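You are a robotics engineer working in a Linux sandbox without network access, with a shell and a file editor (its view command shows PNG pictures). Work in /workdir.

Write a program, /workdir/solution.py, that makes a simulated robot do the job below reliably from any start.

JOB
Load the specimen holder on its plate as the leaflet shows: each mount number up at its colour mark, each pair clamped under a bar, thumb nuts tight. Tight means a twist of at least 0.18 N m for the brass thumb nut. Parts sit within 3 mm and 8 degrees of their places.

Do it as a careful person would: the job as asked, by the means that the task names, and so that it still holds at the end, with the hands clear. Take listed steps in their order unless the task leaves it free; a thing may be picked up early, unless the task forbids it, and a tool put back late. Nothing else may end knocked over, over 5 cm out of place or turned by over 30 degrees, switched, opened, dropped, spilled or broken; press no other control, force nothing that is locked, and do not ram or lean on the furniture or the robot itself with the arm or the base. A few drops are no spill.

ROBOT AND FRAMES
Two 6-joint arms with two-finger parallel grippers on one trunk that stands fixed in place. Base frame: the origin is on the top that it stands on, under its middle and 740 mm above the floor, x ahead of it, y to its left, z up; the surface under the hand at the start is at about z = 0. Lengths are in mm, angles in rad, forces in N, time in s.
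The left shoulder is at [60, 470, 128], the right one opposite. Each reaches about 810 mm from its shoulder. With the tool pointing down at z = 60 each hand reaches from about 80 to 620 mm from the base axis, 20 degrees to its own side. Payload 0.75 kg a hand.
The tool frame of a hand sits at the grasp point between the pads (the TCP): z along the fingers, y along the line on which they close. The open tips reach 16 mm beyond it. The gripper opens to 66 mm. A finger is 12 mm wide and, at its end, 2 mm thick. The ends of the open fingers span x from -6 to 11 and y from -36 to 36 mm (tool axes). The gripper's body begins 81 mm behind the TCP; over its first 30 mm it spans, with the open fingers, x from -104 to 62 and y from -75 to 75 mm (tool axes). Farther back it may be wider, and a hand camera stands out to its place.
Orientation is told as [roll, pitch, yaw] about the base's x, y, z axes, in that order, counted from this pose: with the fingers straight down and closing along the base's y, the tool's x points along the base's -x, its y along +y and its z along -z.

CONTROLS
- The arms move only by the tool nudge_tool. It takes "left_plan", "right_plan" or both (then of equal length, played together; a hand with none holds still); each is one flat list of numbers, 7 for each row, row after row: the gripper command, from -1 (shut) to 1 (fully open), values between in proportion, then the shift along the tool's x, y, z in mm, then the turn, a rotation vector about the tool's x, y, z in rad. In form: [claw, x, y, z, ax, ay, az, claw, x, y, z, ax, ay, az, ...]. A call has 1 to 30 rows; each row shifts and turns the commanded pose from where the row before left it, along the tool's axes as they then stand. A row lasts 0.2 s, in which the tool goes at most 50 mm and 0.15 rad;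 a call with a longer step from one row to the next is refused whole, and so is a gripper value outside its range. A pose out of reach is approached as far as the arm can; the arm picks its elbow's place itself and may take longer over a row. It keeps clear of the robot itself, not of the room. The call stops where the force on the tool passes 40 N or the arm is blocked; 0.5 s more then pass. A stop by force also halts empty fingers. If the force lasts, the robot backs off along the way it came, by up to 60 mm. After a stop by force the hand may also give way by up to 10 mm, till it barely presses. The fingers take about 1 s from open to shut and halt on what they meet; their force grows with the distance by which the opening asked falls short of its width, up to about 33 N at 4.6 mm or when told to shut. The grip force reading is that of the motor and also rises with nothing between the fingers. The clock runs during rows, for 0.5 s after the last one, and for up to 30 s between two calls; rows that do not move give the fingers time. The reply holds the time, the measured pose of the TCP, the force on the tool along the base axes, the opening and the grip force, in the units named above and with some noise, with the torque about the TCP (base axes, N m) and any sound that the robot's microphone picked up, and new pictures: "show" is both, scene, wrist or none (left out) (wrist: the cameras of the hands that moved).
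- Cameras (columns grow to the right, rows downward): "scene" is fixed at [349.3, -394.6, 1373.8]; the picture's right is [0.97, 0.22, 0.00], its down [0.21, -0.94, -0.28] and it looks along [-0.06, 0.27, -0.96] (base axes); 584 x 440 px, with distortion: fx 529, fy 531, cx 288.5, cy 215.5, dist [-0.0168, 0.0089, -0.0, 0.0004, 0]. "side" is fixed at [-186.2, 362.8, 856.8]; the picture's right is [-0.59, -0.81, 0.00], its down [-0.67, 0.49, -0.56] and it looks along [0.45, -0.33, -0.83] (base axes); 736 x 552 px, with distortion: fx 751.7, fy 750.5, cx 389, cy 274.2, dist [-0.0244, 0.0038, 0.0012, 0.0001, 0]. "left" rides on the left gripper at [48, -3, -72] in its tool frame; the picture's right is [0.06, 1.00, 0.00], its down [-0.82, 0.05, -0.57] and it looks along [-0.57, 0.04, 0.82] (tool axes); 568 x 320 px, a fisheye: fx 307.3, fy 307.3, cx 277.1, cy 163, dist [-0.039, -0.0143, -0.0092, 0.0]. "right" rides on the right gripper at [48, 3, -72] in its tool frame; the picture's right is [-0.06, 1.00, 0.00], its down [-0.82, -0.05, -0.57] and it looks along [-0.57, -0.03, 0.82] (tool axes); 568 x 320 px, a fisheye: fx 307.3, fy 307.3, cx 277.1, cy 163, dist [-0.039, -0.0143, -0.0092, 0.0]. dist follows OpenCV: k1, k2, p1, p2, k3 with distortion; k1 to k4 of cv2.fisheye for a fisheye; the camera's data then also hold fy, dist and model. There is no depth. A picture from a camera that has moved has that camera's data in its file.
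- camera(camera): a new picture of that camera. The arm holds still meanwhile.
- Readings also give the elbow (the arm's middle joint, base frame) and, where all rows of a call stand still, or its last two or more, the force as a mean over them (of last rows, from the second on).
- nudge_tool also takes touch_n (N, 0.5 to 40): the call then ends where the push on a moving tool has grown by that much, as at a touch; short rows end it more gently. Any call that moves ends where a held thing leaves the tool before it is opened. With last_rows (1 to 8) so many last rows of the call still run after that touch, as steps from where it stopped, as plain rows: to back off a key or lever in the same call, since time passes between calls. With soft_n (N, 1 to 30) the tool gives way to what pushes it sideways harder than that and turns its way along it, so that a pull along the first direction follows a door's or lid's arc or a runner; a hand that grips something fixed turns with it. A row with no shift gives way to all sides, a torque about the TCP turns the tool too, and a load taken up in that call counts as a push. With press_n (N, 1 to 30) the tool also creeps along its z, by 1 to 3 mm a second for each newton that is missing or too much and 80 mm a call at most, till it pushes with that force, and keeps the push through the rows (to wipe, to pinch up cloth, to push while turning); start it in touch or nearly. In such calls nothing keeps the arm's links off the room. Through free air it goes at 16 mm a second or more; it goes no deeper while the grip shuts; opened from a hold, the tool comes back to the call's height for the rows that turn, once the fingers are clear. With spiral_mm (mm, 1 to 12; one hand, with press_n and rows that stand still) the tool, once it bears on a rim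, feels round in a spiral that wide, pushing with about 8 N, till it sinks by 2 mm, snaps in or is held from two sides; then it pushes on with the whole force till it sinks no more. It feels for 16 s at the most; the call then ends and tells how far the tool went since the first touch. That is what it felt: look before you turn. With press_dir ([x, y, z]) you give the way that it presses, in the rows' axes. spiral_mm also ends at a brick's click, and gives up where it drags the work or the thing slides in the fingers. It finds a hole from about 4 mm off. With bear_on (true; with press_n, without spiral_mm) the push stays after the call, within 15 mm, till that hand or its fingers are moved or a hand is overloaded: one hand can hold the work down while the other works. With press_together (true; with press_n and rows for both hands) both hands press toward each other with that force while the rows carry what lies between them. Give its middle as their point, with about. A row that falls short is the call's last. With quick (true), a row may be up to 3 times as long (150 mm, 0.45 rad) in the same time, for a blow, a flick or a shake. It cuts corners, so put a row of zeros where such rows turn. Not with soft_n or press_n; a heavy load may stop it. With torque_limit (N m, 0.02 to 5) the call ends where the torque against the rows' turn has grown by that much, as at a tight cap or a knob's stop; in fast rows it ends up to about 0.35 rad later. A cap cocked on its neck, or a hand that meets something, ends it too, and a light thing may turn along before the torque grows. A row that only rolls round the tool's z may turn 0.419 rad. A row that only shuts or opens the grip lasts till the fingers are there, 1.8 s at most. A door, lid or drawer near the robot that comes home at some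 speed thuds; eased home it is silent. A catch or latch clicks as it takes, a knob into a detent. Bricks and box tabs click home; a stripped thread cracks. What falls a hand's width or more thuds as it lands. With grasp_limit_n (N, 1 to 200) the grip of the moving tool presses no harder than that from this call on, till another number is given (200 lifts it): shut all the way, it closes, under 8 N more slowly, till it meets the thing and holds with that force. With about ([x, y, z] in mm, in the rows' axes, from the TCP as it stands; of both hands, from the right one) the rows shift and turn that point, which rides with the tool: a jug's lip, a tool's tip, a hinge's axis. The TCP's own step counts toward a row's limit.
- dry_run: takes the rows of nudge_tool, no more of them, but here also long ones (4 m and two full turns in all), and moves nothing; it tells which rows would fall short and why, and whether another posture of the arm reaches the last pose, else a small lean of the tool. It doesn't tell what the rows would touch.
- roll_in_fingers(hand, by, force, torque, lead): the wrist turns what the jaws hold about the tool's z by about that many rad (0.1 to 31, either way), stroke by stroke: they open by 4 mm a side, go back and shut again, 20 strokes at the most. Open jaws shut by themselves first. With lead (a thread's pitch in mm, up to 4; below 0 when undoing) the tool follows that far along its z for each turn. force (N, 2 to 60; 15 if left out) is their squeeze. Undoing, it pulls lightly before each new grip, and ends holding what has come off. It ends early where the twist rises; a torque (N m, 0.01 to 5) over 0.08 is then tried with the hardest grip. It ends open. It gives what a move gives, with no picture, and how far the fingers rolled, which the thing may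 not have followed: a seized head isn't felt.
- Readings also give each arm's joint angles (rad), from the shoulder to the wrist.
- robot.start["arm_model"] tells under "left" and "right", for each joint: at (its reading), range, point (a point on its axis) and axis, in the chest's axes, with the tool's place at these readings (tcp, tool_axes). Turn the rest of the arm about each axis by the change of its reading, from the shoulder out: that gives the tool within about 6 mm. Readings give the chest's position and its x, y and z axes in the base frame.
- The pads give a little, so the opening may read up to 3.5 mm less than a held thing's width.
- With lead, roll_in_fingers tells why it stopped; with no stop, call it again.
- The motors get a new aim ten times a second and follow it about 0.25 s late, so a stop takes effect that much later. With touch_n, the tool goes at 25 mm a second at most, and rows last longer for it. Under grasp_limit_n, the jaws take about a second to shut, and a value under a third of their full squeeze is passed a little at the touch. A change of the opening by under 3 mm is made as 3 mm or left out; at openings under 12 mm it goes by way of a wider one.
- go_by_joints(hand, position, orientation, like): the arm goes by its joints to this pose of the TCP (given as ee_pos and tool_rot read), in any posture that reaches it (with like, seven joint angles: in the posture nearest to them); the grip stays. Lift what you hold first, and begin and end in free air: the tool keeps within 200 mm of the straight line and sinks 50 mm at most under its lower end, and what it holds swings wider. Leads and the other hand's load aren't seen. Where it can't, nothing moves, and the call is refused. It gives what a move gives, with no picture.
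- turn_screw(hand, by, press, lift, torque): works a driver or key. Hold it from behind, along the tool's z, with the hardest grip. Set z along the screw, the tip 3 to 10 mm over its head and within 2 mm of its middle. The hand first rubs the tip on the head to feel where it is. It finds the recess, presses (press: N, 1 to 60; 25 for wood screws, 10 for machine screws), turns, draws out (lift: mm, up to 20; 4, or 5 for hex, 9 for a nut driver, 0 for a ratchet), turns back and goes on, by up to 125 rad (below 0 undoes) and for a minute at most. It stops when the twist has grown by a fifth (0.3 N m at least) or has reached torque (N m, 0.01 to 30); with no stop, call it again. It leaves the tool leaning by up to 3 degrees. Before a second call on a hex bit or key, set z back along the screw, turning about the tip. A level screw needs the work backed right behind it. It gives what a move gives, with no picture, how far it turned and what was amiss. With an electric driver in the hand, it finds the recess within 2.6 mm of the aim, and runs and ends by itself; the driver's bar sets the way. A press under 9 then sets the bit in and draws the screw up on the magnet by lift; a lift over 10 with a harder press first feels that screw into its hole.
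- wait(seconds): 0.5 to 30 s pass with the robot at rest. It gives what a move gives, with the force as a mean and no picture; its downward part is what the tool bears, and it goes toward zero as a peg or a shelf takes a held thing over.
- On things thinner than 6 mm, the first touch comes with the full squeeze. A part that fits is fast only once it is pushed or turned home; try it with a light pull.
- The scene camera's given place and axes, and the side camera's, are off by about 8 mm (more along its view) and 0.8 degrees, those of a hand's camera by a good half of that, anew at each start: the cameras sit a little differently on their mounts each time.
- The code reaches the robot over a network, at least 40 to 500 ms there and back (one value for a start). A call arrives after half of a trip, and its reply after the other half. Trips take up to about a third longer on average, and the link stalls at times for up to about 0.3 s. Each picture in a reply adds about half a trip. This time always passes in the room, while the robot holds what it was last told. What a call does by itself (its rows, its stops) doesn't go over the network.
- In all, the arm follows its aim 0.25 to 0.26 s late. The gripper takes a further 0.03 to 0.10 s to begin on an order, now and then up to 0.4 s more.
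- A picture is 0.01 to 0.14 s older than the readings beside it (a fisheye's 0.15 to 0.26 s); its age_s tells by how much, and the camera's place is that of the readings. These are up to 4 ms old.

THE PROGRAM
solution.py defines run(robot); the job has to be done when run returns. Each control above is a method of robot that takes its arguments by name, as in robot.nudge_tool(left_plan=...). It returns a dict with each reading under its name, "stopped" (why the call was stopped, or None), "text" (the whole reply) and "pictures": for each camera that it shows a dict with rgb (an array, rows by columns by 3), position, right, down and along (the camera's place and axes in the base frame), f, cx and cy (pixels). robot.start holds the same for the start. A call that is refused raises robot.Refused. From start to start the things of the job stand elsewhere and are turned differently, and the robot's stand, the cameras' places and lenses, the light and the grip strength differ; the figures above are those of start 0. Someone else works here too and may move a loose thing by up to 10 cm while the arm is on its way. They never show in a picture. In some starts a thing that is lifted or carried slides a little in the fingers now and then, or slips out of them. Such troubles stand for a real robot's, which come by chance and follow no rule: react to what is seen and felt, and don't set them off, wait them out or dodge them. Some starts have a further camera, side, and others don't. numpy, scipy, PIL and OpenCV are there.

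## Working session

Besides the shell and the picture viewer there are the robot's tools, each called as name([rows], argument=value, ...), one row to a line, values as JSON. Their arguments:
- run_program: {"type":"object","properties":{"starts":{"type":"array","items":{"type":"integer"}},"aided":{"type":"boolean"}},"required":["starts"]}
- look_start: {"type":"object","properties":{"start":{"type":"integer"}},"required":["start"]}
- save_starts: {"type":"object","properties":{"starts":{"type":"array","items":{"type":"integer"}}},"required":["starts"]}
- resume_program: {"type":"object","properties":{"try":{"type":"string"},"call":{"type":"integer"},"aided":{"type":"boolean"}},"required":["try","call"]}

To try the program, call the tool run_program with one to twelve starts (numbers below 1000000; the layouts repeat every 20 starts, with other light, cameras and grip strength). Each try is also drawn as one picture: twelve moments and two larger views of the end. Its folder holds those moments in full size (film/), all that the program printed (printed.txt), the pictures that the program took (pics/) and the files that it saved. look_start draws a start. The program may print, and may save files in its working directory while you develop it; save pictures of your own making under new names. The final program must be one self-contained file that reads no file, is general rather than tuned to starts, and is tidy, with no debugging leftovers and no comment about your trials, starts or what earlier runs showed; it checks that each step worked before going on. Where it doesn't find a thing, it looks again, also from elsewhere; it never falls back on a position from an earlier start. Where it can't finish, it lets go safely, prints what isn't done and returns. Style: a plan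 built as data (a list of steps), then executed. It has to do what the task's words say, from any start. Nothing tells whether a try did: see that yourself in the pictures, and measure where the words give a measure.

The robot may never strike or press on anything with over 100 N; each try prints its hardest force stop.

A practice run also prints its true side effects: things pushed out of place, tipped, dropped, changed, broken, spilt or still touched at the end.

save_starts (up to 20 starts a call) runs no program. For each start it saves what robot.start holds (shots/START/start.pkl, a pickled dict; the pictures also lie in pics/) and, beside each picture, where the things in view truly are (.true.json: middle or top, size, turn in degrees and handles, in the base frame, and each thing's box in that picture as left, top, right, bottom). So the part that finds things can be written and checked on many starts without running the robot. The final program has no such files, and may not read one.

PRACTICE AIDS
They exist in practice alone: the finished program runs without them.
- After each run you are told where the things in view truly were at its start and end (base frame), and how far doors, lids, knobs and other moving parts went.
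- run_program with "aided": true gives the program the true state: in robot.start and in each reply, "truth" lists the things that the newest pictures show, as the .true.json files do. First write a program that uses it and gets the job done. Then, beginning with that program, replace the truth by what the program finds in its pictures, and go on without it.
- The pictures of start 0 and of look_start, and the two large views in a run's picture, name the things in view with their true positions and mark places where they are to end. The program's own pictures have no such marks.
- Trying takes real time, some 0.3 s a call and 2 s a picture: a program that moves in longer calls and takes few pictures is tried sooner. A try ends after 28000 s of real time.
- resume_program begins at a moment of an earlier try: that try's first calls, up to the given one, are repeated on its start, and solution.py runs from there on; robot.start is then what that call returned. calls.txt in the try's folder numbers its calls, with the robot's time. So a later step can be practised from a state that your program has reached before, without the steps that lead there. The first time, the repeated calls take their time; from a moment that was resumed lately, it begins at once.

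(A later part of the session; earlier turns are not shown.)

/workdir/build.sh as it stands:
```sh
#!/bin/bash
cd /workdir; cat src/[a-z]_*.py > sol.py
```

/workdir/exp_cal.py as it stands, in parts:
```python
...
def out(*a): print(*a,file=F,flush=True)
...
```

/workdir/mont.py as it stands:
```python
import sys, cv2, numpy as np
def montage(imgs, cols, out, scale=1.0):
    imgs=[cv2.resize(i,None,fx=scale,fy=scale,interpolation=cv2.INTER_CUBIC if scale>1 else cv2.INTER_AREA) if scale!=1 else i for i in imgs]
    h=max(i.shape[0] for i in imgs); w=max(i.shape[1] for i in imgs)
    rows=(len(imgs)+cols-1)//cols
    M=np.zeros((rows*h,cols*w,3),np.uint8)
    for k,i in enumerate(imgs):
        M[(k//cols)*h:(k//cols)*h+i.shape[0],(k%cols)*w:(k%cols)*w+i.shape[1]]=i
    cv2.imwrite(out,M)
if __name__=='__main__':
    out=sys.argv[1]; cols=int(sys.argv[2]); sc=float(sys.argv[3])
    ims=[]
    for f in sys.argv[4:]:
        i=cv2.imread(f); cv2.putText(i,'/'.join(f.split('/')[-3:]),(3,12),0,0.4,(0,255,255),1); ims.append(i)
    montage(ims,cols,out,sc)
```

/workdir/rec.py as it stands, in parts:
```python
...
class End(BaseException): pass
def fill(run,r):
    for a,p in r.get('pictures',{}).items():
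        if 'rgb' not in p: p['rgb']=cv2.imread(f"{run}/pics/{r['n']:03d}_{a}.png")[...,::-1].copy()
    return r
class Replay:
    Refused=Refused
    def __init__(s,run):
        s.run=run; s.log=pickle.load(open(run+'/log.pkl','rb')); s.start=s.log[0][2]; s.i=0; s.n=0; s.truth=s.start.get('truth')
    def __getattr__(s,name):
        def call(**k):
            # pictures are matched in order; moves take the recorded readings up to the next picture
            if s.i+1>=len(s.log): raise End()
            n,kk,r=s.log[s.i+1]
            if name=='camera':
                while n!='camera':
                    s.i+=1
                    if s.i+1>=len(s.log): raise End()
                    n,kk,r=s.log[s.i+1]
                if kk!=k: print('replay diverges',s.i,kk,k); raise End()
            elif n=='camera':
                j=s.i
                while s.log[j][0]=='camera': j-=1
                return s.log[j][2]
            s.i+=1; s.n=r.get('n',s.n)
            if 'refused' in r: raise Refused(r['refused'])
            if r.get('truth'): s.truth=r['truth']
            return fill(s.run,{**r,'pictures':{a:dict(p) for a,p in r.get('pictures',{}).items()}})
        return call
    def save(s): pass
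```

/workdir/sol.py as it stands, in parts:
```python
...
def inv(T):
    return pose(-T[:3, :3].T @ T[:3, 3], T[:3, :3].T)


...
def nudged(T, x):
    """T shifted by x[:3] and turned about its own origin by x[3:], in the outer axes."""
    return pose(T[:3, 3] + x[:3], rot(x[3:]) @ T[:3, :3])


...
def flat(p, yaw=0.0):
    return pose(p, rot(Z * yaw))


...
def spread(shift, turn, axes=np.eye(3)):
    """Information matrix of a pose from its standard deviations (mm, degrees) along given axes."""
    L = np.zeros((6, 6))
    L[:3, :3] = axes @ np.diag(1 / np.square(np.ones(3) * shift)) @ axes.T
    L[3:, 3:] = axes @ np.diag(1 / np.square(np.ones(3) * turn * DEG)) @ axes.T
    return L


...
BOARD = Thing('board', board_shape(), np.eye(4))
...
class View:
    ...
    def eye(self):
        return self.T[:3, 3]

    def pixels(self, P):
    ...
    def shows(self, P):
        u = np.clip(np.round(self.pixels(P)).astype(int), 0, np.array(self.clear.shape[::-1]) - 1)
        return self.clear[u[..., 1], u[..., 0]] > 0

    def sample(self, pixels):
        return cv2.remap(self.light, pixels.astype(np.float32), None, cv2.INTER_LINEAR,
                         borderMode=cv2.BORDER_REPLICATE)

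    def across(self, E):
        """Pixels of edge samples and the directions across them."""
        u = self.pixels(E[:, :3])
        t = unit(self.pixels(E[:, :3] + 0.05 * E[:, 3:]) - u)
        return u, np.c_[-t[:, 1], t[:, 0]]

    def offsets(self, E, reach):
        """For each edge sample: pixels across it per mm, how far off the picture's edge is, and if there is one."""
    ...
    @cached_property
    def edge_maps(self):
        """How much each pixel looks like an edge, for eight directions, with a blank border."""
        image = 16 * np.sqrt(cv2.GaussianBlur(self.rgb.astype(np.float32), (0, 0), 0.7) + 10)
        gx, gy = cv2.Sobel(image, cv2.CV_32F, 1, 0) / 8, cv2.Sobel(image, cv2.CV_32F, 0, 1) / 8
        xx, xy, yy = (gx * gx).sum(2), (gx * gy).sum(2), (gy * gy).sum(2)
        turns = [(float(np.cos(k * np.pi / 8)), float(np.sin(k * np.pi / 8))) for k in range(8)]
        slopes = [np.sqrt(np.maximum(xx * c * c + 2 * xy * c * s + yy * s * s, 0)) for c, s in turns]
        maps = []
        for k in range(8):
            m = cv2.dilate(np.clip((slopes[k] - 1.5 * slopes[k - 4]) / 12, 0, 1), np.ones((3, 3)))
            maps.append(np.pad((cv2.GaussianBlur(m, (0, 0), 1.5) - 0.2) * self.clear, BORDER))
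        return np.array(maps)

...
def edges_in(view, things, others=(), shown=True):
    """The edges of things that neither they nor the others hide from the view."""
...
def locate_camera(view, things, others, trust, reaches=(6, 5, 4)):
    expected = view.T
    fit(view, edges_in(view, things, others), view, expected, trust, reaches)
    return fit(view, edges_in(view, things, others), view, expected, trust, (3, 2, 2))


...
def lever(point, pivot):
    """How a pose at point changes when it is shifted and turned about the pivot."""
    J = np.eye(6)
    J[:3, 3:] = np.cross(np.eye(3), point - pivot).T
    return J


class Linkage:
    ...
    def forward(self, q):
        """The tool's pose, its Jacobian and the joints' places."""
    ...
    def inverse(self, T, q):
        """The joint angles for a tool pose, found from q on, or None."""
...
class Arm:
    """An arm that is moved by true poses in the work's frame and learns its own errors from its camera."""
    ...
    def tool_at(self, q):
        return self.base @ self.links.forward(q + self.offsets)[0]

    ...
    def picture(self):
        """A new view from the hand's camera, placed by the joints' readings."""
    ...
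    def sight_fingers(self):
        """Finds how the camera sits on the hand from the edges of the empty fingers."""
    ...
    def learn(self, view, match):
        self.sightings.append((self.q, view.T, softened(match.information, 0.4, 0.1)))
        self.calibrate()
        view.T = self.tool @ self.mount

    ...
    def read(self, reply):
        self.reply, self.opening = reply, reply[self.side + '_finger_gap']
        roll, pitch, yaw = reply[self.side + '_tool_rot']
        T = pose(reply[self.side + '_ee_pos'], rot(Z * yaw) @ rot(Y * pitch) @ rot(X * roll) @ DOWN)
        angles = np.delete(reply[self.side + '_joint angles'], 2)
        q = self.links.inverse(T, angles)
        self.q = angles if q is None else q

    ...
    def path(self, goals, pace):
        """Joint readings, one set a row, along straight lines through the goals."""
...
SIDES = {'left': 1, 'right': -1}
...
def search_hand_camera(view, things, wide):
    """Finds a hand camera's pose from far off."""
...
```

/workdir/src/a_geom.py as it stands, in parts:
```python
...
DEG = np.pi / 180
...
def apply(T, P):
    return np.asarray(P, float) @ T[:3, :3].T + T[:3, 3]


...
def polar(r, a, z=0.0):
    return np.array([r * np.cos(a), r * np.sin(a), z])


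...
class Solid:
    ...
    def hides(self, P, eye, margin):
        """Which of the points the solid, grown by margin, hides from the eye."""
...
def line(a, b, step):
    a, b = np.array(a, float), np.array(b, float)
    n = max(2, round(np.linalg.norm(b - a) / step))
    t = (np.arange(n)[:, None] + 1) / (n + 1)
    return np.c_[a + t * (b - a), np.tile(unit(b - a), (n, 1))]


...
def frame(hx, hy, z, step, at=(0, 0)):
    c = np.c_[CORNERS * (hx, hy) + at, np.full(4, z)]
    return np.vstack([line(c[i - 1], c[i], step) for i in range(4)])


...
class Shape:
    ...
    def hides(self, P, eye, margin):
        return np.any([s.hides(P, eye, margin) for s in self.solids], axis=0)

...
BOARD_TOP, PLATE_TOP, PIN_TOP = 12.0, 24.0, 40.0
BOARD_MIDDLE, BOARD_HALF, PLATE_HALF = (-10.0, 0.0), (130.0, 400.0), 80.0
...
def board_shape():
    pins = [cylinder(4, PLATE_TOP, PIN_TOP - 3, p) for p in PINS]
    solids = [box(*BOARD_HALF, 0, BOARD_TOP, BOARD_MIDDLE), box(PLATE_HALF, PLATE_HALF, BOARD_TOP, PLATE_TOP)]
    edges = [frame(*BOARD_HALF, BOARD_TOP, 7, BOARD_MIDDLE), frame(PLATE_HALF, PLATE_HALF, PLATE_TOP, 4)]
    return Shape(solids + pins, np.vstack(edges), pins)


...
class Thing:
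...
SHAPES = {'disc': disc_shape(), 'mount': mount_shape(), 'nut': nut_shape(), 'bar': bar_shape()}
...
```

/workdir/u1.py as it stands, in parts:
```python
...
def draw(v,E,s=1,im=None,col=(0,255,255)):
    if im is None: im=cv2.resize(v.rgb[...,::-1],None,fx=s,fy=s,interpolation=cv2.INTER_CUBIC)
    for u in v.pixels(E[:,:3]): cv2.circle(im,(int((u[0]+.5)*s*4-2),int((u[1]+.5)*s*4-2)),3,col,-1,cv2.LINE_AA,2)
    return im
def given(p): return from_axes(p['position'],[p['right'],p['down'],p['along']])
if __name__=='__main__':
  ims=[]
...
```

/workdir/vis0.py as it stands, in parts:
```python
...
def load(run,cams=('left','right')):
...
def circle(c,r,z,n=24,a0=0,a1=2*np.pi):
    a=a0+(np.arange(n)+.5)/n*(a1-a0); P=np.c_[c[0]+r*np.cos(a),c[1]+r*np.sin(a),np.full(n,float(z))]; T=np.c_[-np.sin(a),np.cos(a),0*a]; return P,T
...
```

```bash
cd /workdir; cat > u7.py <<'E'
from u1 import *
from rec import fill
def views(run,h):
    log=pickle.load(open(run+'/log.pkl','rb'))
    class R: start=log[0][2]
    a=Arm(R,h); a.base=a.rough_base=inv(flat((320,[t for t in R.start['truth'] if 'plate' in t['name']][0]['centre'][1],0))); V=[]; i=0
    for (n,k,r),nx in zip(log[1:],log[2:]+[('',{},{})]):
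        if h+'_ee_pos' in r: a.read(r)
        if k.get('camera')==h:
            fill(run,r); R.camera=lambda camera:r
            if nx[1].get('camera')==h: a.sight_fingers(); continue
            v=a.picture(); v.q=a.q; v.n=r['n']; v.truth=r.get('truth')
            m=search_hand_camera(v,[BOARD],False) if i<3 else locate_camera(v,[BOARD],[],spread(2,.5)); i+=1
            v.Tfit=v.T; v.m=m
            if m.share>.6: a.learn(v,m)
            V.append(v)
    for v in V: v.T=a.tool_at(v.q)@a.mount; v.__dict__.pop('edge_maps',None)
    a.robot=None; a.reply=None
    return a,V
if __name__=='__main__':
    A={}
    for s in(3,15,16):
        for h in SIDES: A[s,h]=views(f'runs/007_start{s}',h)
    pickle.dump(A,open('A.pkl','wb'))
    a,V=A[3,'left']; ims=[]
    for v in V:
        if v.n in(196,206):
            im=draw(v,edges_in(v,[BOARD]),3); ims.append(im[:620])
    montage(ims,1,'v/m.png')
E
python3 u7.py
```

```text
[ WARN:0@0.071] global loadsave.cpp:275 findDecoder imread_('runs/007_start3/pics/165_left.png'): can't open/read file: check file path/integrity
Traceback (most recent call last):
  File "/workdir/u7.py", line 23, in <module>
    for h in SIDES: A[s,h]=views(f'runs/007_start{s}',h)
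                           ~~~~~^^^^^^^^^^^^^^^^^^^^^^^^
  File "/workdir/u7.py", line 10, in views
    fill(run,r); R.camera=lambda camera:r
    ~~~~^^^^^^^
  File "/workdir/rec.py", line 24, in fill
    if 'rgb' not in p: p['rgb']=cv2.imread(f"{run}/pics/{r['n']:03d}_{a}.png")[...,::-1].copy()
                                ~~~~~~~~~~~~~~~~~~~~~~~~~~~~~~~~~~~~~~~~~~~~~~^^^^^^^^^^
TypeError: 'NoneType' object is not subscriptable
```

View /workdir/v/m.png

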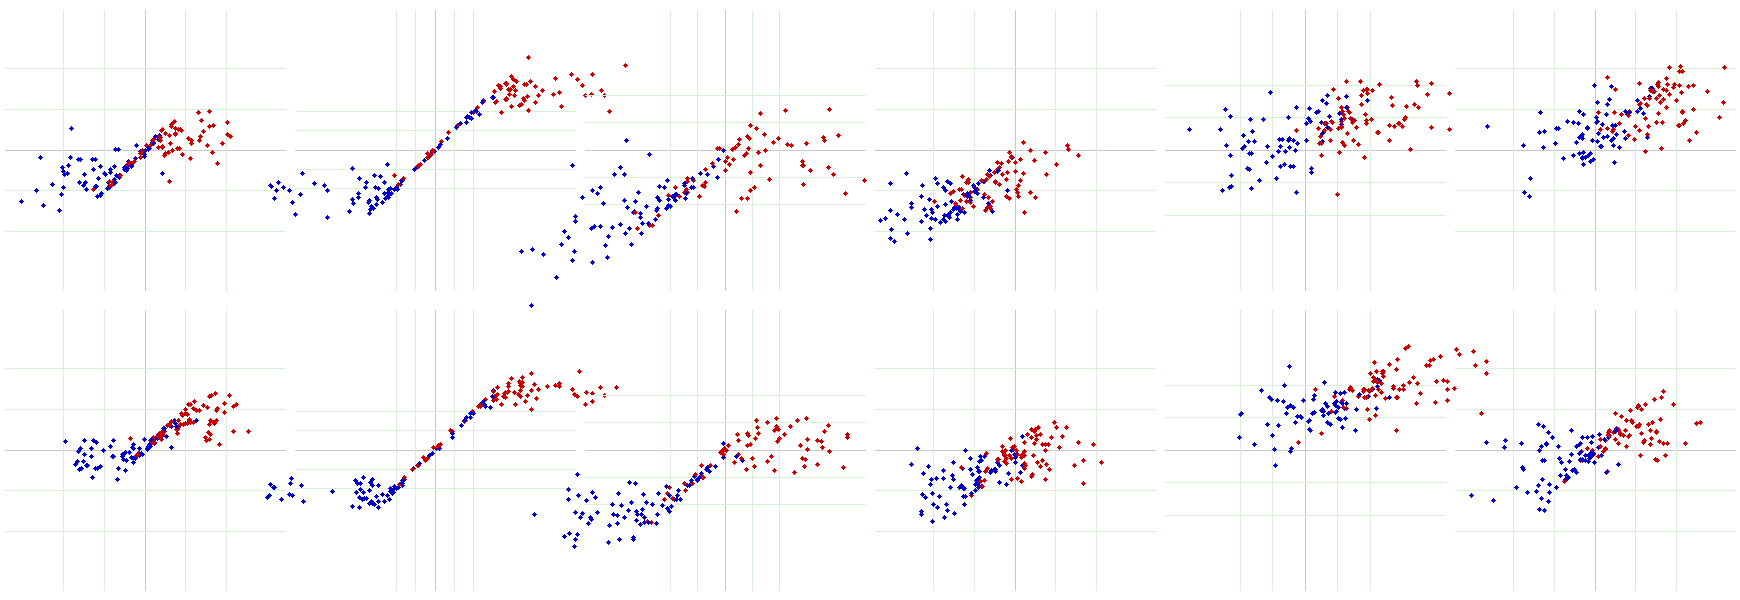

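```bash
cd /workdir; ls runs/007_start3/pics/*.png | xargs -n1 basename | tr '\n' ' '; echo; grep camera runs/007_start3/calls.txt | cut -d' ' -f1 | tr '\n' ' '
```

```text
000_left.png 000_right.png 000_scene.png 000_side.png 004_right.png 005_right.png 008_right.png 009_right.png 013_right.png 016_right.png 018_right.png 021_right.png 024_right.png 026_right.png 029_right.png 032_right.png 036_right.png 039_right.png 050_right.png 066_right.png 077_right.png 094_right.png 114_right.png 125_right.png 132_right.png 142_right.png 150_right.png 163_right.png 183_right.png 197_left.png 198_left.png 200_left.png 201_left.png 205_left.png 207_left.png 209_left.png 211_left.png 214_left.png 216_left.png 218_left.png 222_left.png 224_left.png 226_left.png 228_left.png 232_left.png 235_left.png 237_left.png 241_left.png 243_left.png 245_left.png 247_left.png 250_left.png 252_left.png 254_left.png 257_left.png 260_left.png 262_left.png 264_left.png 266_left.png 268_left.png 271_scene.png 
3 4 6 7 10 12 14 16 18 20 22 24 27 29 38 51 60 74 91 101 107 116 123 134 152 165 166 168 169 172 174 176 178 180 182 184 187 189 191 193 196 199 201 204 206 208 210 212 214 216 219 221 223 225 227 229 231 
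```

```bash
cd /workdir; python3 - <<'E'
s=open('rec.py').read()
a=s.index('def fill'); b=s.index('class Replay')
s=s[:a]+'''import glob, functools
@functools.cache
def files(run):
    log=pickle.load(open(run+'/log.pkl','rb'))
    F=sorted((f for f in glob.glob(run+'/pics/*.png') if '/000_' not in f),key=lambda f:int(os.path.basename(f).split('_')[0]))
    return dict(zip([r['n'] for n,k,r in log[1:] if r.get('pictures')],F))
def fill(run,r):
    for a,p in r.get('pictures',{}).items():
        if 'rgb' not in p: p['rgb']=cv2.imread(files(run)[r['n']])[...,::-1].copy()
    return r
'''+s[b:]
open('rec.py','w').write(s)
E
python3 u7.py
```

```text
(no output)
```

View /workdir/v/m.png

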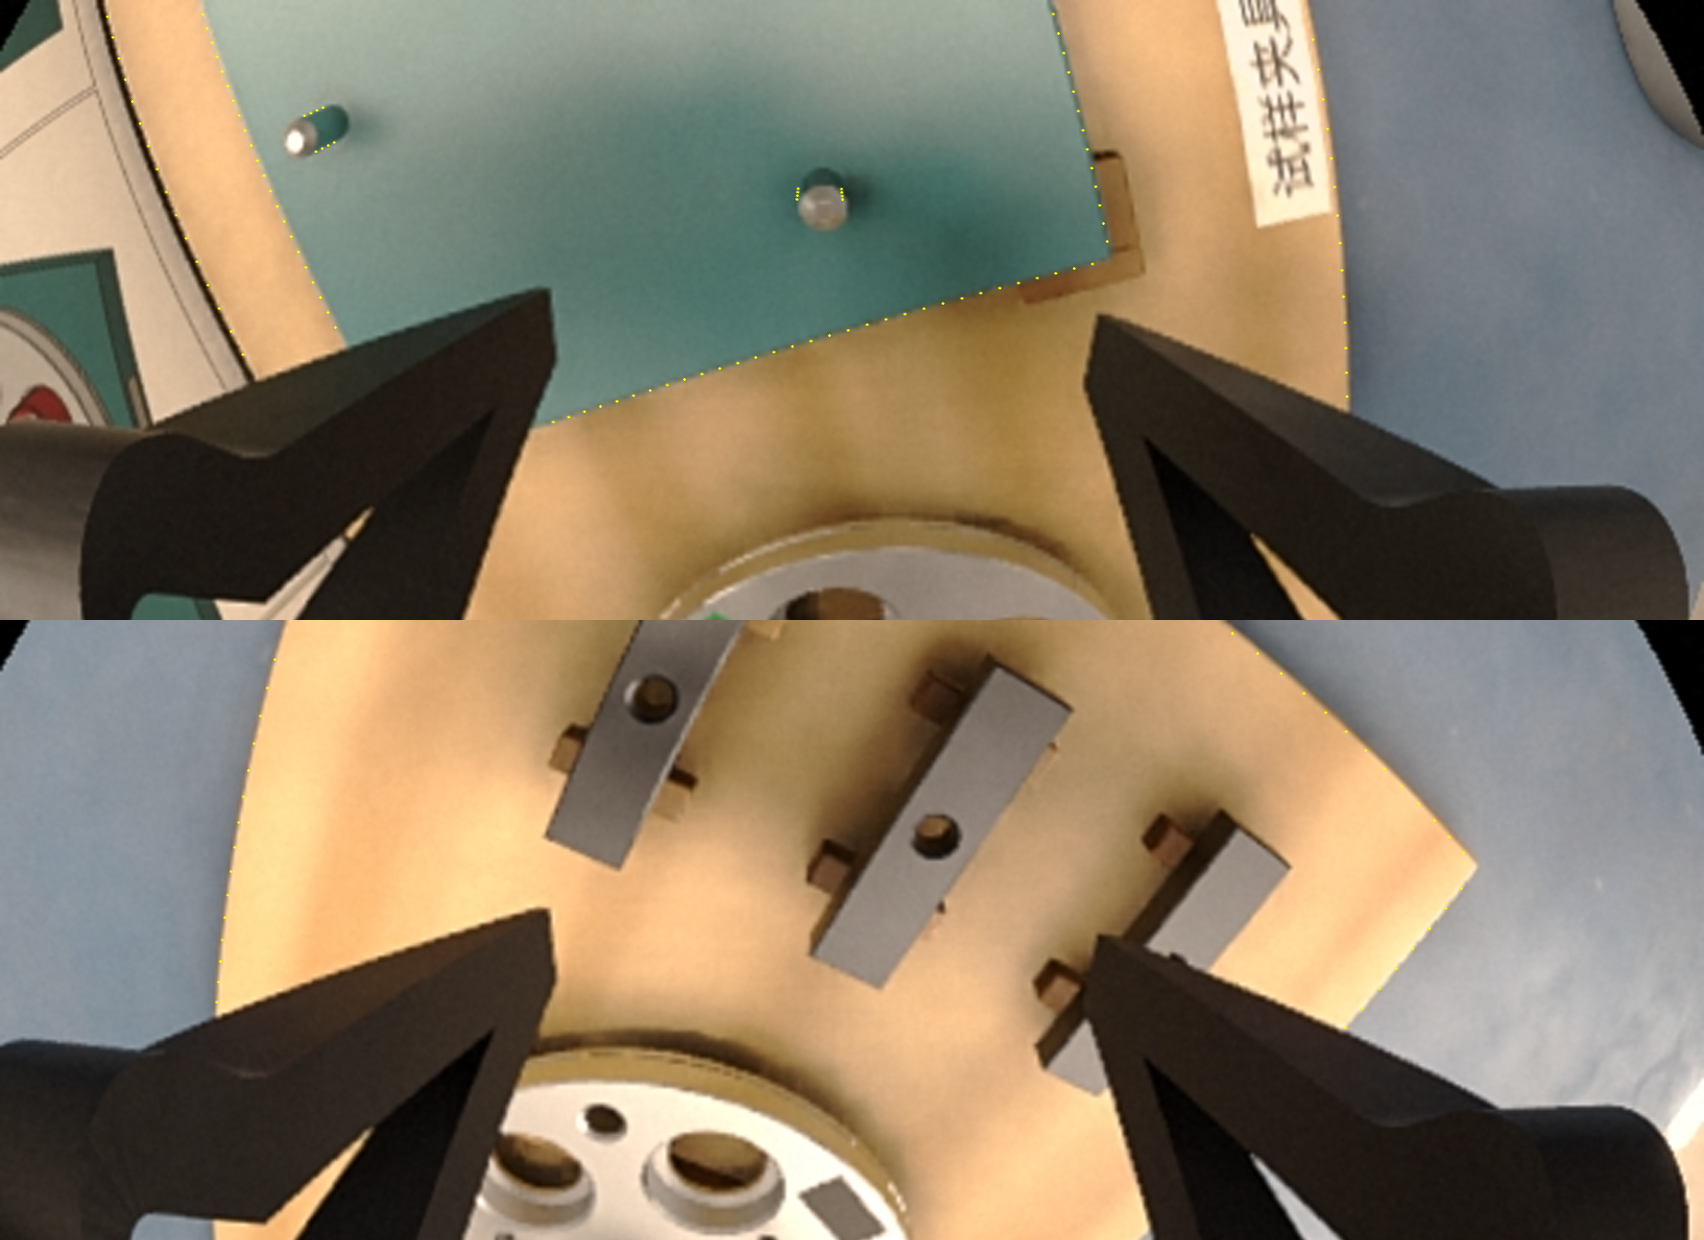

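```bash
cd /workdir; cat > u8.py <<'E'
from u1 import *
A=pickle.load(open('A.pkl','rb'))
def lags(s,h):
    log=pickle.load(open(f'runs/007_start{s}/log.pkl','rb'))
    class R: start=log[0][2]
    a=Arm(R,h); L=a.links; T=L.tool; out={}; side=np.zeros(6); c=L.at
    for n,k,r in log[1:]:
        if h+'_plan' in k:
            for w in np.reshape(k[h+'_plan'],(-1,7)):
                T=T@nudged(np.eye(4),w[1:]); c1=L.inverse(T,c); side=np.where(abs(c1-c)>.003,np.sign(c1-c),side); c=c1
        out[r['n']]=side
    return out
rows=[]
for ai,((s,h),(a,V)) in enumerate(A.items()):
    lg=lags(s,h)
    for vi,v in enumerate(V):
        E=edges_in(v,[BOARD]); g,d,ok=v.offsets(E,3); P=E[:,:3]
        tool,J,pts=a.links.forward(v.q+a.offsets); tw=a.base@tool; cam=tw@a.mount
        Jq=lever(cam[:3,3],tw[:3,3])@np.kron(np.eye(2),a.base[:3,:3])@J
        Jc=np.c_[Jq,lever(cam[:3,3],a.base[:3,3]),np.kron(np.eye(2),tw[:3,:3])]
        Je=-np.c_[g,np.cross(P-cam[:3,3],g)]
        G=np.zeros((len(E),12)); brd=abs(P[:,2]-12)<.01; pl=(abs(P[:,2]-24)<.01)
        for k,(m,ax) in enumerate([(brd&(P[:,0]<-139.9),0),(brd&(P[:,0]>119.9),0),(brd&(P[:,1]<-399.9),1),(brd&(P[:,1]>399.9),1),(pl&(P[:,0]<-79.9),0),(pl&(P[:,0]>79.9),0),(pl&(P[:,1]<-79.9),1),(pl&(P[:,1]>79.9),1),(pl,2),(~brd&~pl,0),(~brd&~pl,1)]): G[m,k]=g[m,ax]
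        com=(tool[:3,3]+pts[4])/2
        grav=np.array([np.cross(com-pts[j],-Z)@J[3:,j] for j in range(6)])/300
        u,n=v.across(E); uu=(u-v.c)/300
        lens=np.c_[(n*uu).sum(1),n,(n*uu).sum(1)*(uu**2).sum(1)]
        rows.append(dict(ai=ai,vi=vi,n=v.n,ok=ok,d=d,Je=Je,base=Je@Jc,geo=G,sag=Je@Jq*grav*1e-3,back=Je@Jq*lg[v.n]*1e-3,scale=Je@Jq*(v.q-a.links.at)*1e-3,lens=lens,g=g))
def solve(shared,own):
    ns=sum(rows[0][k].shape[1] for k in shared); no=sum(rows[0][k].shape[1] for k in own); N=ns+no*6
    Js=[]
    for r in rows:
        J=np.zeros((len(r['d']),N)); 
        if shared: J[:,:ns]=np.hstack([r[k] for k in shared])
        J[:,ns+no*r['ai']:ns+no*(r['ai']+1)]=np.hstack([r[k] for k in own]); Js.append(J)
    J=np.vstack(Js); d=np.concatenate([r['d'] for r in rows]); ok=np.concatenate([r['ok'] for r in rows]); x=np.zeros(N)
    lam=np.r_[np.ones(ns)*.3,np.tile(np.r_[[1e3]*6,[.01]*3,[1e4]*3,[10]*3,[1e5]*3,[.01]*(no-18)],6)]
    for _ in range(6):
        w=ok/(1+((d-J@x)/.5)**2); x=np.linalg.solve(J.T@(J*w[:,None])+np.diag(lam),J.T@(w*d))
    e=(d-J@x)[ok]; g=np.concatenate([np.linalg.norm(r['g'],axis=1) for r in rows])[ok]
    print(shared,own,'median |e| px %.3f  90%% %.3f   mm %.3f %.3f'%(np.median(abs(e)),np.quantile(abs(e),.9),np.median(abs(e/g)),np.quantile(abs(e/g),.9)),x[:ns])
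    if no>18: print(x[ns:].reshape(6,-1)[:,18:])
solve([],['base']); solve(['geo'],['base']); solve(['geo'],['base','sag']); solve(['geo'],['base','back']); solve(['geo'],['base','scale']); solve(['geo'],['base','lens'])
e=[]
for r in rows:
    x=np.zeros(6)
    for _ in range(5): w=r['ok']/(1+((r['d']-r['Je']@x)/.5)**2); x=np.linalg.solve(r['Je'].T@(r['Je']*w[:,None])+1e-3*np.eye(6),r['Je'].T@(w*r['d']))
    e.append((r['d']-r['Je']@x)[r['ok']])
e=np.concatenate(e); print('free',np.median(abs(e)),np.quantile(abs(e),.9))
E
python3 u8.py
```

```text
[] ['base'] median |e| px 0.263  90% 0.817   mm 0.245 0.772 []
['geo'] ['base'] median |e| px 0.216  90% 0.681   mm 0.203 0.670 [ 0.47 -0.34  0.35 -0.37  0.66 -0.5   0.29 -0.43  0.3  -0.24  0.18  0.  ]
['geo'] ['base', 'sag'] median |e| px 0.211  90% 0.666   mm 0.197 0.672 [ 0.52 -0.43  0.44 -0.44  0.69 -0.51  0.31 -0.44  0.23 -0.22  0.16  0.  ]
[[  0.     0.97  -2.46 -12.14  -1.29  -0.01]
 [  0.     0.55  -6.26  -6.41  -5.6    0.01]
 [  0.     1.19  -1.87 -10.91  -2.75   0.  ]
 [  0.     0.83  -4.09  -1.64   0.57  -0.  ]
 [  0.    -0.03  -3.15 -15.29 -11.34   0.01]
 [  0.     0.46   1.28  -7.15  -5.14   0.  ]]
['geo'] ['base', 'back'] median |e| px 0.211  90% 0.671   mm 0.198 0.664 [ 0.45 -0.32  0.31 -0.32  0.64 -0.49  0.28 -0.41  0.32 -0.23  0.16  0.  ]
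[[-0.14 -0.09  0.05  0.1  -0.02 -0.3 ]
 [ 0.05  0.06 -0.05  0.01  0.14  0.41]
 [ 0.02  0.3   0.08  0.12  0.05 -0.31]
 [-0.14  0.01 -0.14 -0.12  0.05  0.32]
 [ 0.   -0.22 -0.04  0.18 -0.02 -0.42]
 [-0.11 -0.02  0.09  0.08  0.    0.13]]
['geo'] ['base', 'scale'] median |e| px 0.208  90% 0.673   mm 0.195 0.668 [ 0.36 -0.29  0.12  0.03  0.62 -0.42  0.16 -0.41  0.25 -0.19  0.1   0.  ]
[[-0.2   2.74  2.5   4.53  1.57 -0.18]
 [ 0.12  0.33 -0.22  2.09 -0.04  0.15]
 [-1.24  1.99  2.45  4.37  2.15 -0.2 ]
 [-0.12  1.11  0.8   0.19  0.45  0.32]
 [ 1.52  3.    1.91  4.72  2.65 -0.16]
 [-0.6  -0.14  0.45  3.12  1.08  0.17]]
['geo'] ['base', 'lens'] median |e| px 0.212  90% 0.668   mm 0.200 0.660 [ 0.45 -0.33  0.42 -0.41  0.66 -0.52  0.3  -0.43  0.41 -0.24  0.15  0.  ]
[[ 0.37  0.7   0.46  0.14]
 [ 0.58  0.74  0.49 -0.33]
 [ 0.95  0.6   0.49 -0.67]
 [ 0.38  0.21  0.26 -0.08]
 [ 0.86  0.65  0.59 -0.4 ]
 [ 0.63  0.89  0.41 -0.23]]
free 0.14914502188551693 0.5094291951410862
```

```bash
cd /workdir; python3 - <<'E'
s=open('src/a_geom.py').read()
s=s.replace("    edges = [frame(*BOARD_HALF, BOARD_TOP, 7, BOARD_MIDDLE), frame(PLATE_HALF, PLATE_HALF, PLATE_TOP, 4)]",
"    edges = [frame(*np.subtract(BOARD_HALF, 0.4), BOARD_TOP, 7, BOARD_MIDDLE),\n             frame(PLATE_HALF - 0.45, PLATE_HALF - 0.45, PLATE_TOP, 4)]")
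open('src/a_geom.py','w').write(s)
E
./build.sh
cat > u9.py <<'E'
from u1 import *
A=pickle.load(open('A.pkl','rb'))
def truth_things(T):
    dy=[t for t in T if 'plate' in t['name']][0]['centre'][1] if any('plate' in t['name'] for t in T) else None
    return T
VS=[]
def tt(T,y0):
    out=[]
    for t in T:
        k=[k for k in('mount clamp bar','section mount','nut','disc') if k in t['name']]
        if not k: continue
        k={'mount clamp bar':'bar','section mount':'mount'}.get(k[0],k[0]); p=np.array(t['centre'],float)-(320,y0,0)
        if k=='disc': p[2]=t['foot_top_z'][0]
        if k=='nut': p[2]=np.mean(t['foot_top_z'])
        th=Thing(k,SHAPES[k],flat(p,(t['yaw']+(90 if k=='disc' else 0))*DEG),t['name'].split()[0] if k=='mount' else ''); th.tilt=t['tilt']; out.append(th)
    return out
if __name__=='__main__':
  for (s,h),(a,V) in A.items():
    for v in V: v.things=tt(v.truth,65 if s==16 else -35); v.s=s; VS.append(v)
  class R: pass
  for i in range(20):
    s=pickle.load(open(f'shots/{i}/start.pkl','rb')); r=R(); r.start=s; r.camera=lambda camera:s; y0={1:65,16:65,13:15}.get(i,-35)
    for h in SIDES:
        a=Arm(r,h); a.base=inv(flat((320,y0,0))); a.sight_fingers(); v=a.picture(); m=search_hand_camera(v,[BOARD],False); v.__dict__.pop('edge_maps')
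        if m.share>.75 and m.hits>100:
            v.things=tt(json.load(open(f'shots/{i}/pics/000_{h}.true.json'))['things'],y0); v.s=i; v.n=0; VS.append(v)
        else: print(i,h,m.hits,m.tried,end='; ')
  pickle.dump(VS,open('VS.pkl','wb')); print(len(VS))
E
python3 u9.py
cat > u10.py <<'E'
from u9 import *
VS=pickle.load(open('VS.pkl','rb')); rng=np.random.default_rng(0)
S={}
def col(v,P,skip=None):
    ok=v.shows(P)
    for t in v.things+[BOARD]:
        ok&=~t.hides(P,v.eye,-.3 if t is skip or t is BOARD else 3)
    return np.log(v.sample(v.pixels(P[ok])[None])[0]+.003) if ok.any() else np.zeros((0,3))
for v in VS:
    P=np.c_[rng.uniform(-110,115,1500),rng.uniform(90,395,1500)*rng.choice([-1,1],1500),np.full(1500,12)]
    P=P[np.linalg.norm(P-v.eye,axis=1)<350]
    w=col(v,P)
    if len(w)<30: continue
    wood=np.median(w,0); S.setdefault('wood',[]).append(w[:40]-wood); S.setdefault('woodabs',[]).append(wood[None])
    S.setdefault('plate',[]).append(col(v,np.c_[rng.uniform(-75,75,(15,2)),np.full(15,24)])-wood)
    S.setdefault('bench',[]).append(col(v,np.c_[rng.uniform(-190,-150,15),rng.uniform(-300,300,15),np.full(15,0)])-wood)
    for t in v.things:
        if t.tilt or t.kind=='disc' or np.linalg.norm(t.p-v.eye)>320: continue
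        a=rng.uniform(0,7,8); r={'mount':(9,13,11,15),'nut':(6,11,7.5,13),'bar':(6,7,5,0)}[t.kind]
        P=np.array([polar(rng.uniform(r[0],r[1]),x,r[2]) for x in a])
        if t.kind=='bar': P[:,0]*=4
        S.setdefault(t.colour or t.kind,[]).append(col(v,apply(t.T,P),t)-wood)
        if t.kind!='bar':
            b=np.arctan2(*(v.eye-t.p)[1::-1]); P=t.p+np.array([polar(r[3],b+x,3) for x in rng.uniform(-1,1,4)])
            S.setdefault((t.colour or t.kind)+'_side',[]).append(col(v,P,t)-wood)
C={'wood':(120,170,200),'plate':(160,160,0),'bench':(255,120,0),'red':(0,0,255),'green':(0,170,0),'black':(0,0,0),'nut':(0,190,230),'bar':(200,0,200)}
W=np.full((700,1500,3),255,np.uint8)
for k in range(-3,4):
    for ox in(350,1100): cv2.line(W,(ox+k*110,0),(ox+k*110,700),(220,220,220) if k else (120,120,120))
    cv2.line(W,(0,350+k*110),(1500,350+k*110),(220,220,220) if k else (120,120,120))
for k,x in S.items():
    x=np.vstack(x); f=np.c_[x[:,0]-x[:,1],x[:,2]-x[:,1],x.mean(1)]; print(k,len(x),np.quantile(f,[.02,.5,.98],axis=0).T.round(2).tolist())
    if k=='woodabs': continue
    for p in f[:2500]:
        c=C[k.split('_')[0]]
        if 'side' in k: c=tuple((np.array(c)*.5+127).tolist())
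        cv2.circle(W,(int(350+p[0]*110),int(350-p[1]*110)),1,c,-1); cv2.circle(W,(int(1100+p[2]*110),int(350-p[1]*110)),1,c,-1)
cv2.imwrite('v/m.png',W)
E
python3 u10.py
```

```text
0 left 0 0; 0 right 0 0; 1 left 18 19; 1 right 0 0; 2 left 11 20; 2 right 0 0; 3 left 9 17; 3 right 8 26; 4 left 0 0; 4 right 0 0; 5 left 0 0; 5 right 13 13; 6 left 0 0; 6 right 0 0; 7 left 10 26; 7 right 0 0; 8 left 0 0; 8 right 12 21; 9 left 0 0; 9 right 0 0; 10 left 16 48; 10 right 4 12; 11 left 0 0; 11 right 0 0; 12 left 0 0; 12 right 14 14; 13 left 0 0; 13 right 0 0; 14 left 0 0; 14 right 0 0; 15 left 0 0; 15 right 27 48; 16 left 5 9; 16 right 0 0; 17 left 0 0; 17 right 0 0; 18 left 0 0; 18 right 0 0; 19 left 0 0; 19 right 0 0; 156
wood 6240 [[-0.24, -0.01, 0.12], [-0.43, -0.0, 0.2], [-1.17, -0.0, 0.47]]
woodabs 156 [[0.32, 0.42, 0.59], [-1.0, -0.71, -0.53], [-1.46, -1.09, -0.5]]
plate 975 [[-1.45, -0.96, -0.62], [0.55, 0.65, 0.89], [-0.97, -0.39, 0.18]]
bench 440 [[-0.96, -0.69, -0.4], [0.66, 0.95, 1.25], [-1.02, -0.49, -0.0]]
bar 887 [[-0.38, -0.32, -0.09], [0.33, 0.57, 0.83], [-2.95, -1.04, -0.05]]
red 388 [[0.56, 1.37, 1.91], [0.11, 0.33, 0.53], [-1.62, -1.08, -0.04]]
red_side 197 [[0.5, 1.64, 2.09], [-0.67, -0.27, 0.14], [-3.57, -2.78, -1.11]]
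black 549 [[-0.34, -0.26, -0.14], [0.29, 0.52, 0.66], [-2.52, -1.67, -0.52]]
black_side 289 [[0.02, 0.18, 0.38], [-0.66, -0.16, 0.26], [-3.97, -3.41, -1.84]]
green 573 [[-1.91, -1.26, -0.67], [-0.46, -0.01, 0.31], [-1.51, -0.95, -0.06]]
green_side 306 [[-1.35, -0.59, -0.08], [-0.94, -0.77, -0.23], [-3.67, -2.9, -1.15]]
nut 404 [[-0.45, 0.08, 0.16], [-2.27, -1.63, 0.46], [-1.6, -0.61, 0.79]]
nut_side 200 [[-0.04, 0.35, 0.81], [-2.76, -1.71, -0.41], [-2.44, -1.81, -0.71]]
```

View /workdir/v/m.png

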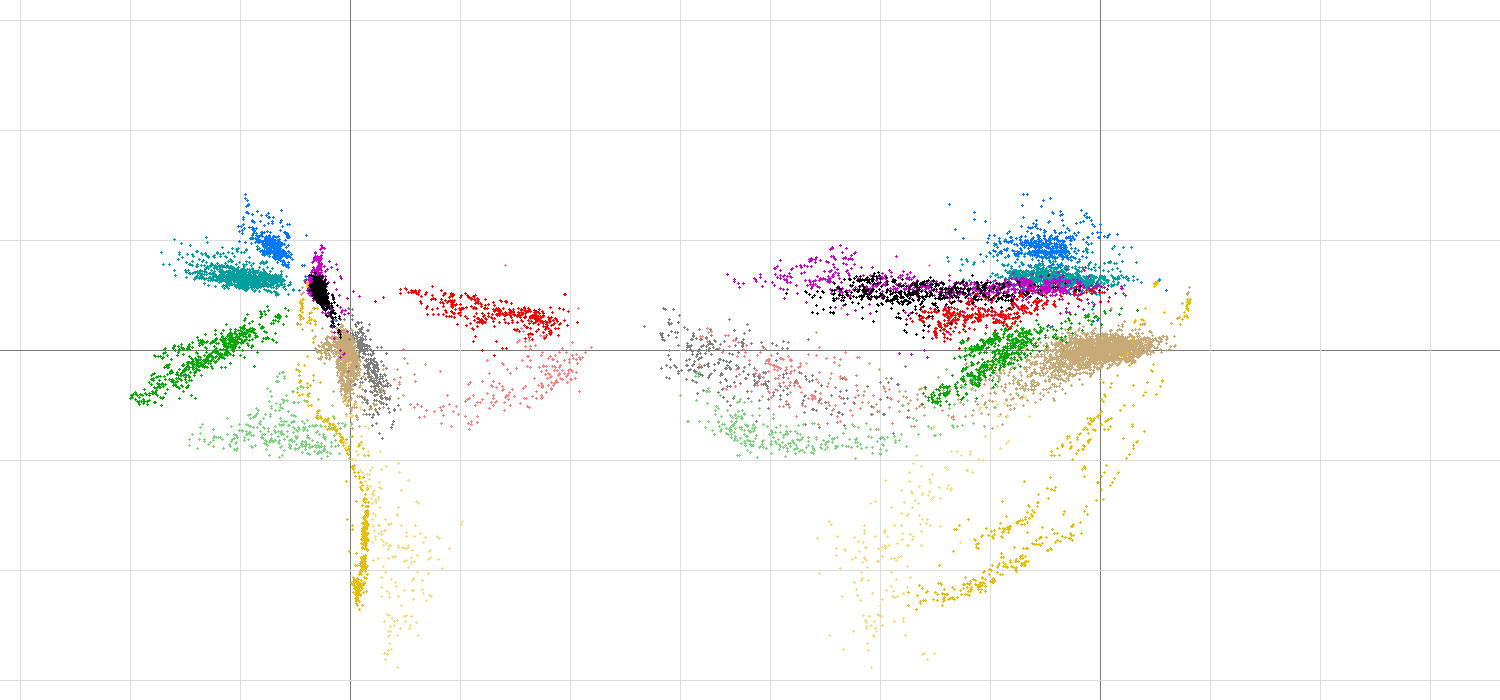

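```bash
cd /workdir; sed -i 's/a=Arm(r,h); a.base=inv(flat/a=Arm(r,h); a.base=a.rough_base=inv(flat/' u9.py; python3 u9.py; python3 u10.py
cat > u11.py <<'E'
from u9 import *
VS=pickle.load(open('VS.pkl','rb')); C=[]
for v in VS:
    for t in v.things:
        if t.tilt and v.shows(t.p+np.array([[0,0,0],[10,0,0],[-10,0,0],[0,10,0],[0,-10,0]])).all(): C.append((np.linalg.norm(t.p-v.eye),v,t))
C.sort(key=lambda c:c[0]); ims=[]
for d,v,t in C[:18]:
    u=v.pixels(t.p); r=26*307/d; s=140/r
    im=cv2.warpAffine(v.rgb[...,::-1],np.array([[s,0,140-s*u[0]],[0,s,140-s*u[1]]]),(280,280),flags=cv2.INTER_CUBIC); cv2.putText(im,f'{v.s} {v.n} {d:.0f} {t.tilt}',(2,12),0,.45,(0,255,255)); ims.append(im)
montage(ims,6,'v/m.png')
E
python3 u11.py
```

```text
1 right 88 198; 4 left 137 201; 4 right 72 102; 6 left 93 156; 8 left 107 167; 9 left 99 209; 12 left 120 178; 13 right 56 171; 14 right 57 141; 16 right 64 130; 186
wood 7000 [[-0.23, -0.01, 0.11], [-0.43, -0.0, 0.19], [-1.21, -0.0, 0.47]]
woodabs 175 [[0.27, 0.42, 0.59], [-0.99, -0.69, -0.52], [-1.46, -1.09, -0.51]]
plate 1150 [[-1.43, -0.94, -0.62], [0.54, 0.65, 0.88], [-0.98, -0.4, 0.17]]
bench 440 [[-0.96, -0.69, -0.4], [0.66, 0.95, 1.25], [-1.02, -0.49, -0.0]]
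bar 945 [[-0.38, -0.32, -0.11], [0.33, 0.57, 0.83], [-2.94, -1.02, -0.05]]
red 425 [[0.57, 1.36, 1.91], [0.11, 0.33, 0.53], [-1.61, -1.05, -0.03]]
red_side 216 [[0.52, 1.61, 2.09], [-0.67, -0.28, 0.13], [-3.57, -2.76, -1.13]]
black 601 [[-0.34, -0.26, -0.14], [0.26, 0.51, 0.66], [-2.51, -1.65, -0.52]]
black_side 317 [[0.02, 0.19, 0.37], [-0.64, -0.18, 0.25], [-3.97, -3.39, -1.85]]
green 573 [[-1.91, -1.26, -0.67], [-0.46, -0.01, 0.31], [-1.51, -0.95, -0.06]]
green_side 306 [[-1.35, -0.59, -0.08], [-0.94, -0.77, -0.23], [-3.67, -2.9, -1.15]]
nut 404 [[-0.45, 0.08, 0.16], [-2.27, -1.63, 0.46], [-1.6, -0.61, 0.79]]
nut_side 200 [[-0.04, 0.35, 0.81], [-2.76, -1.71, -0.41], [-2.44, -1.81, -0.71]]
```

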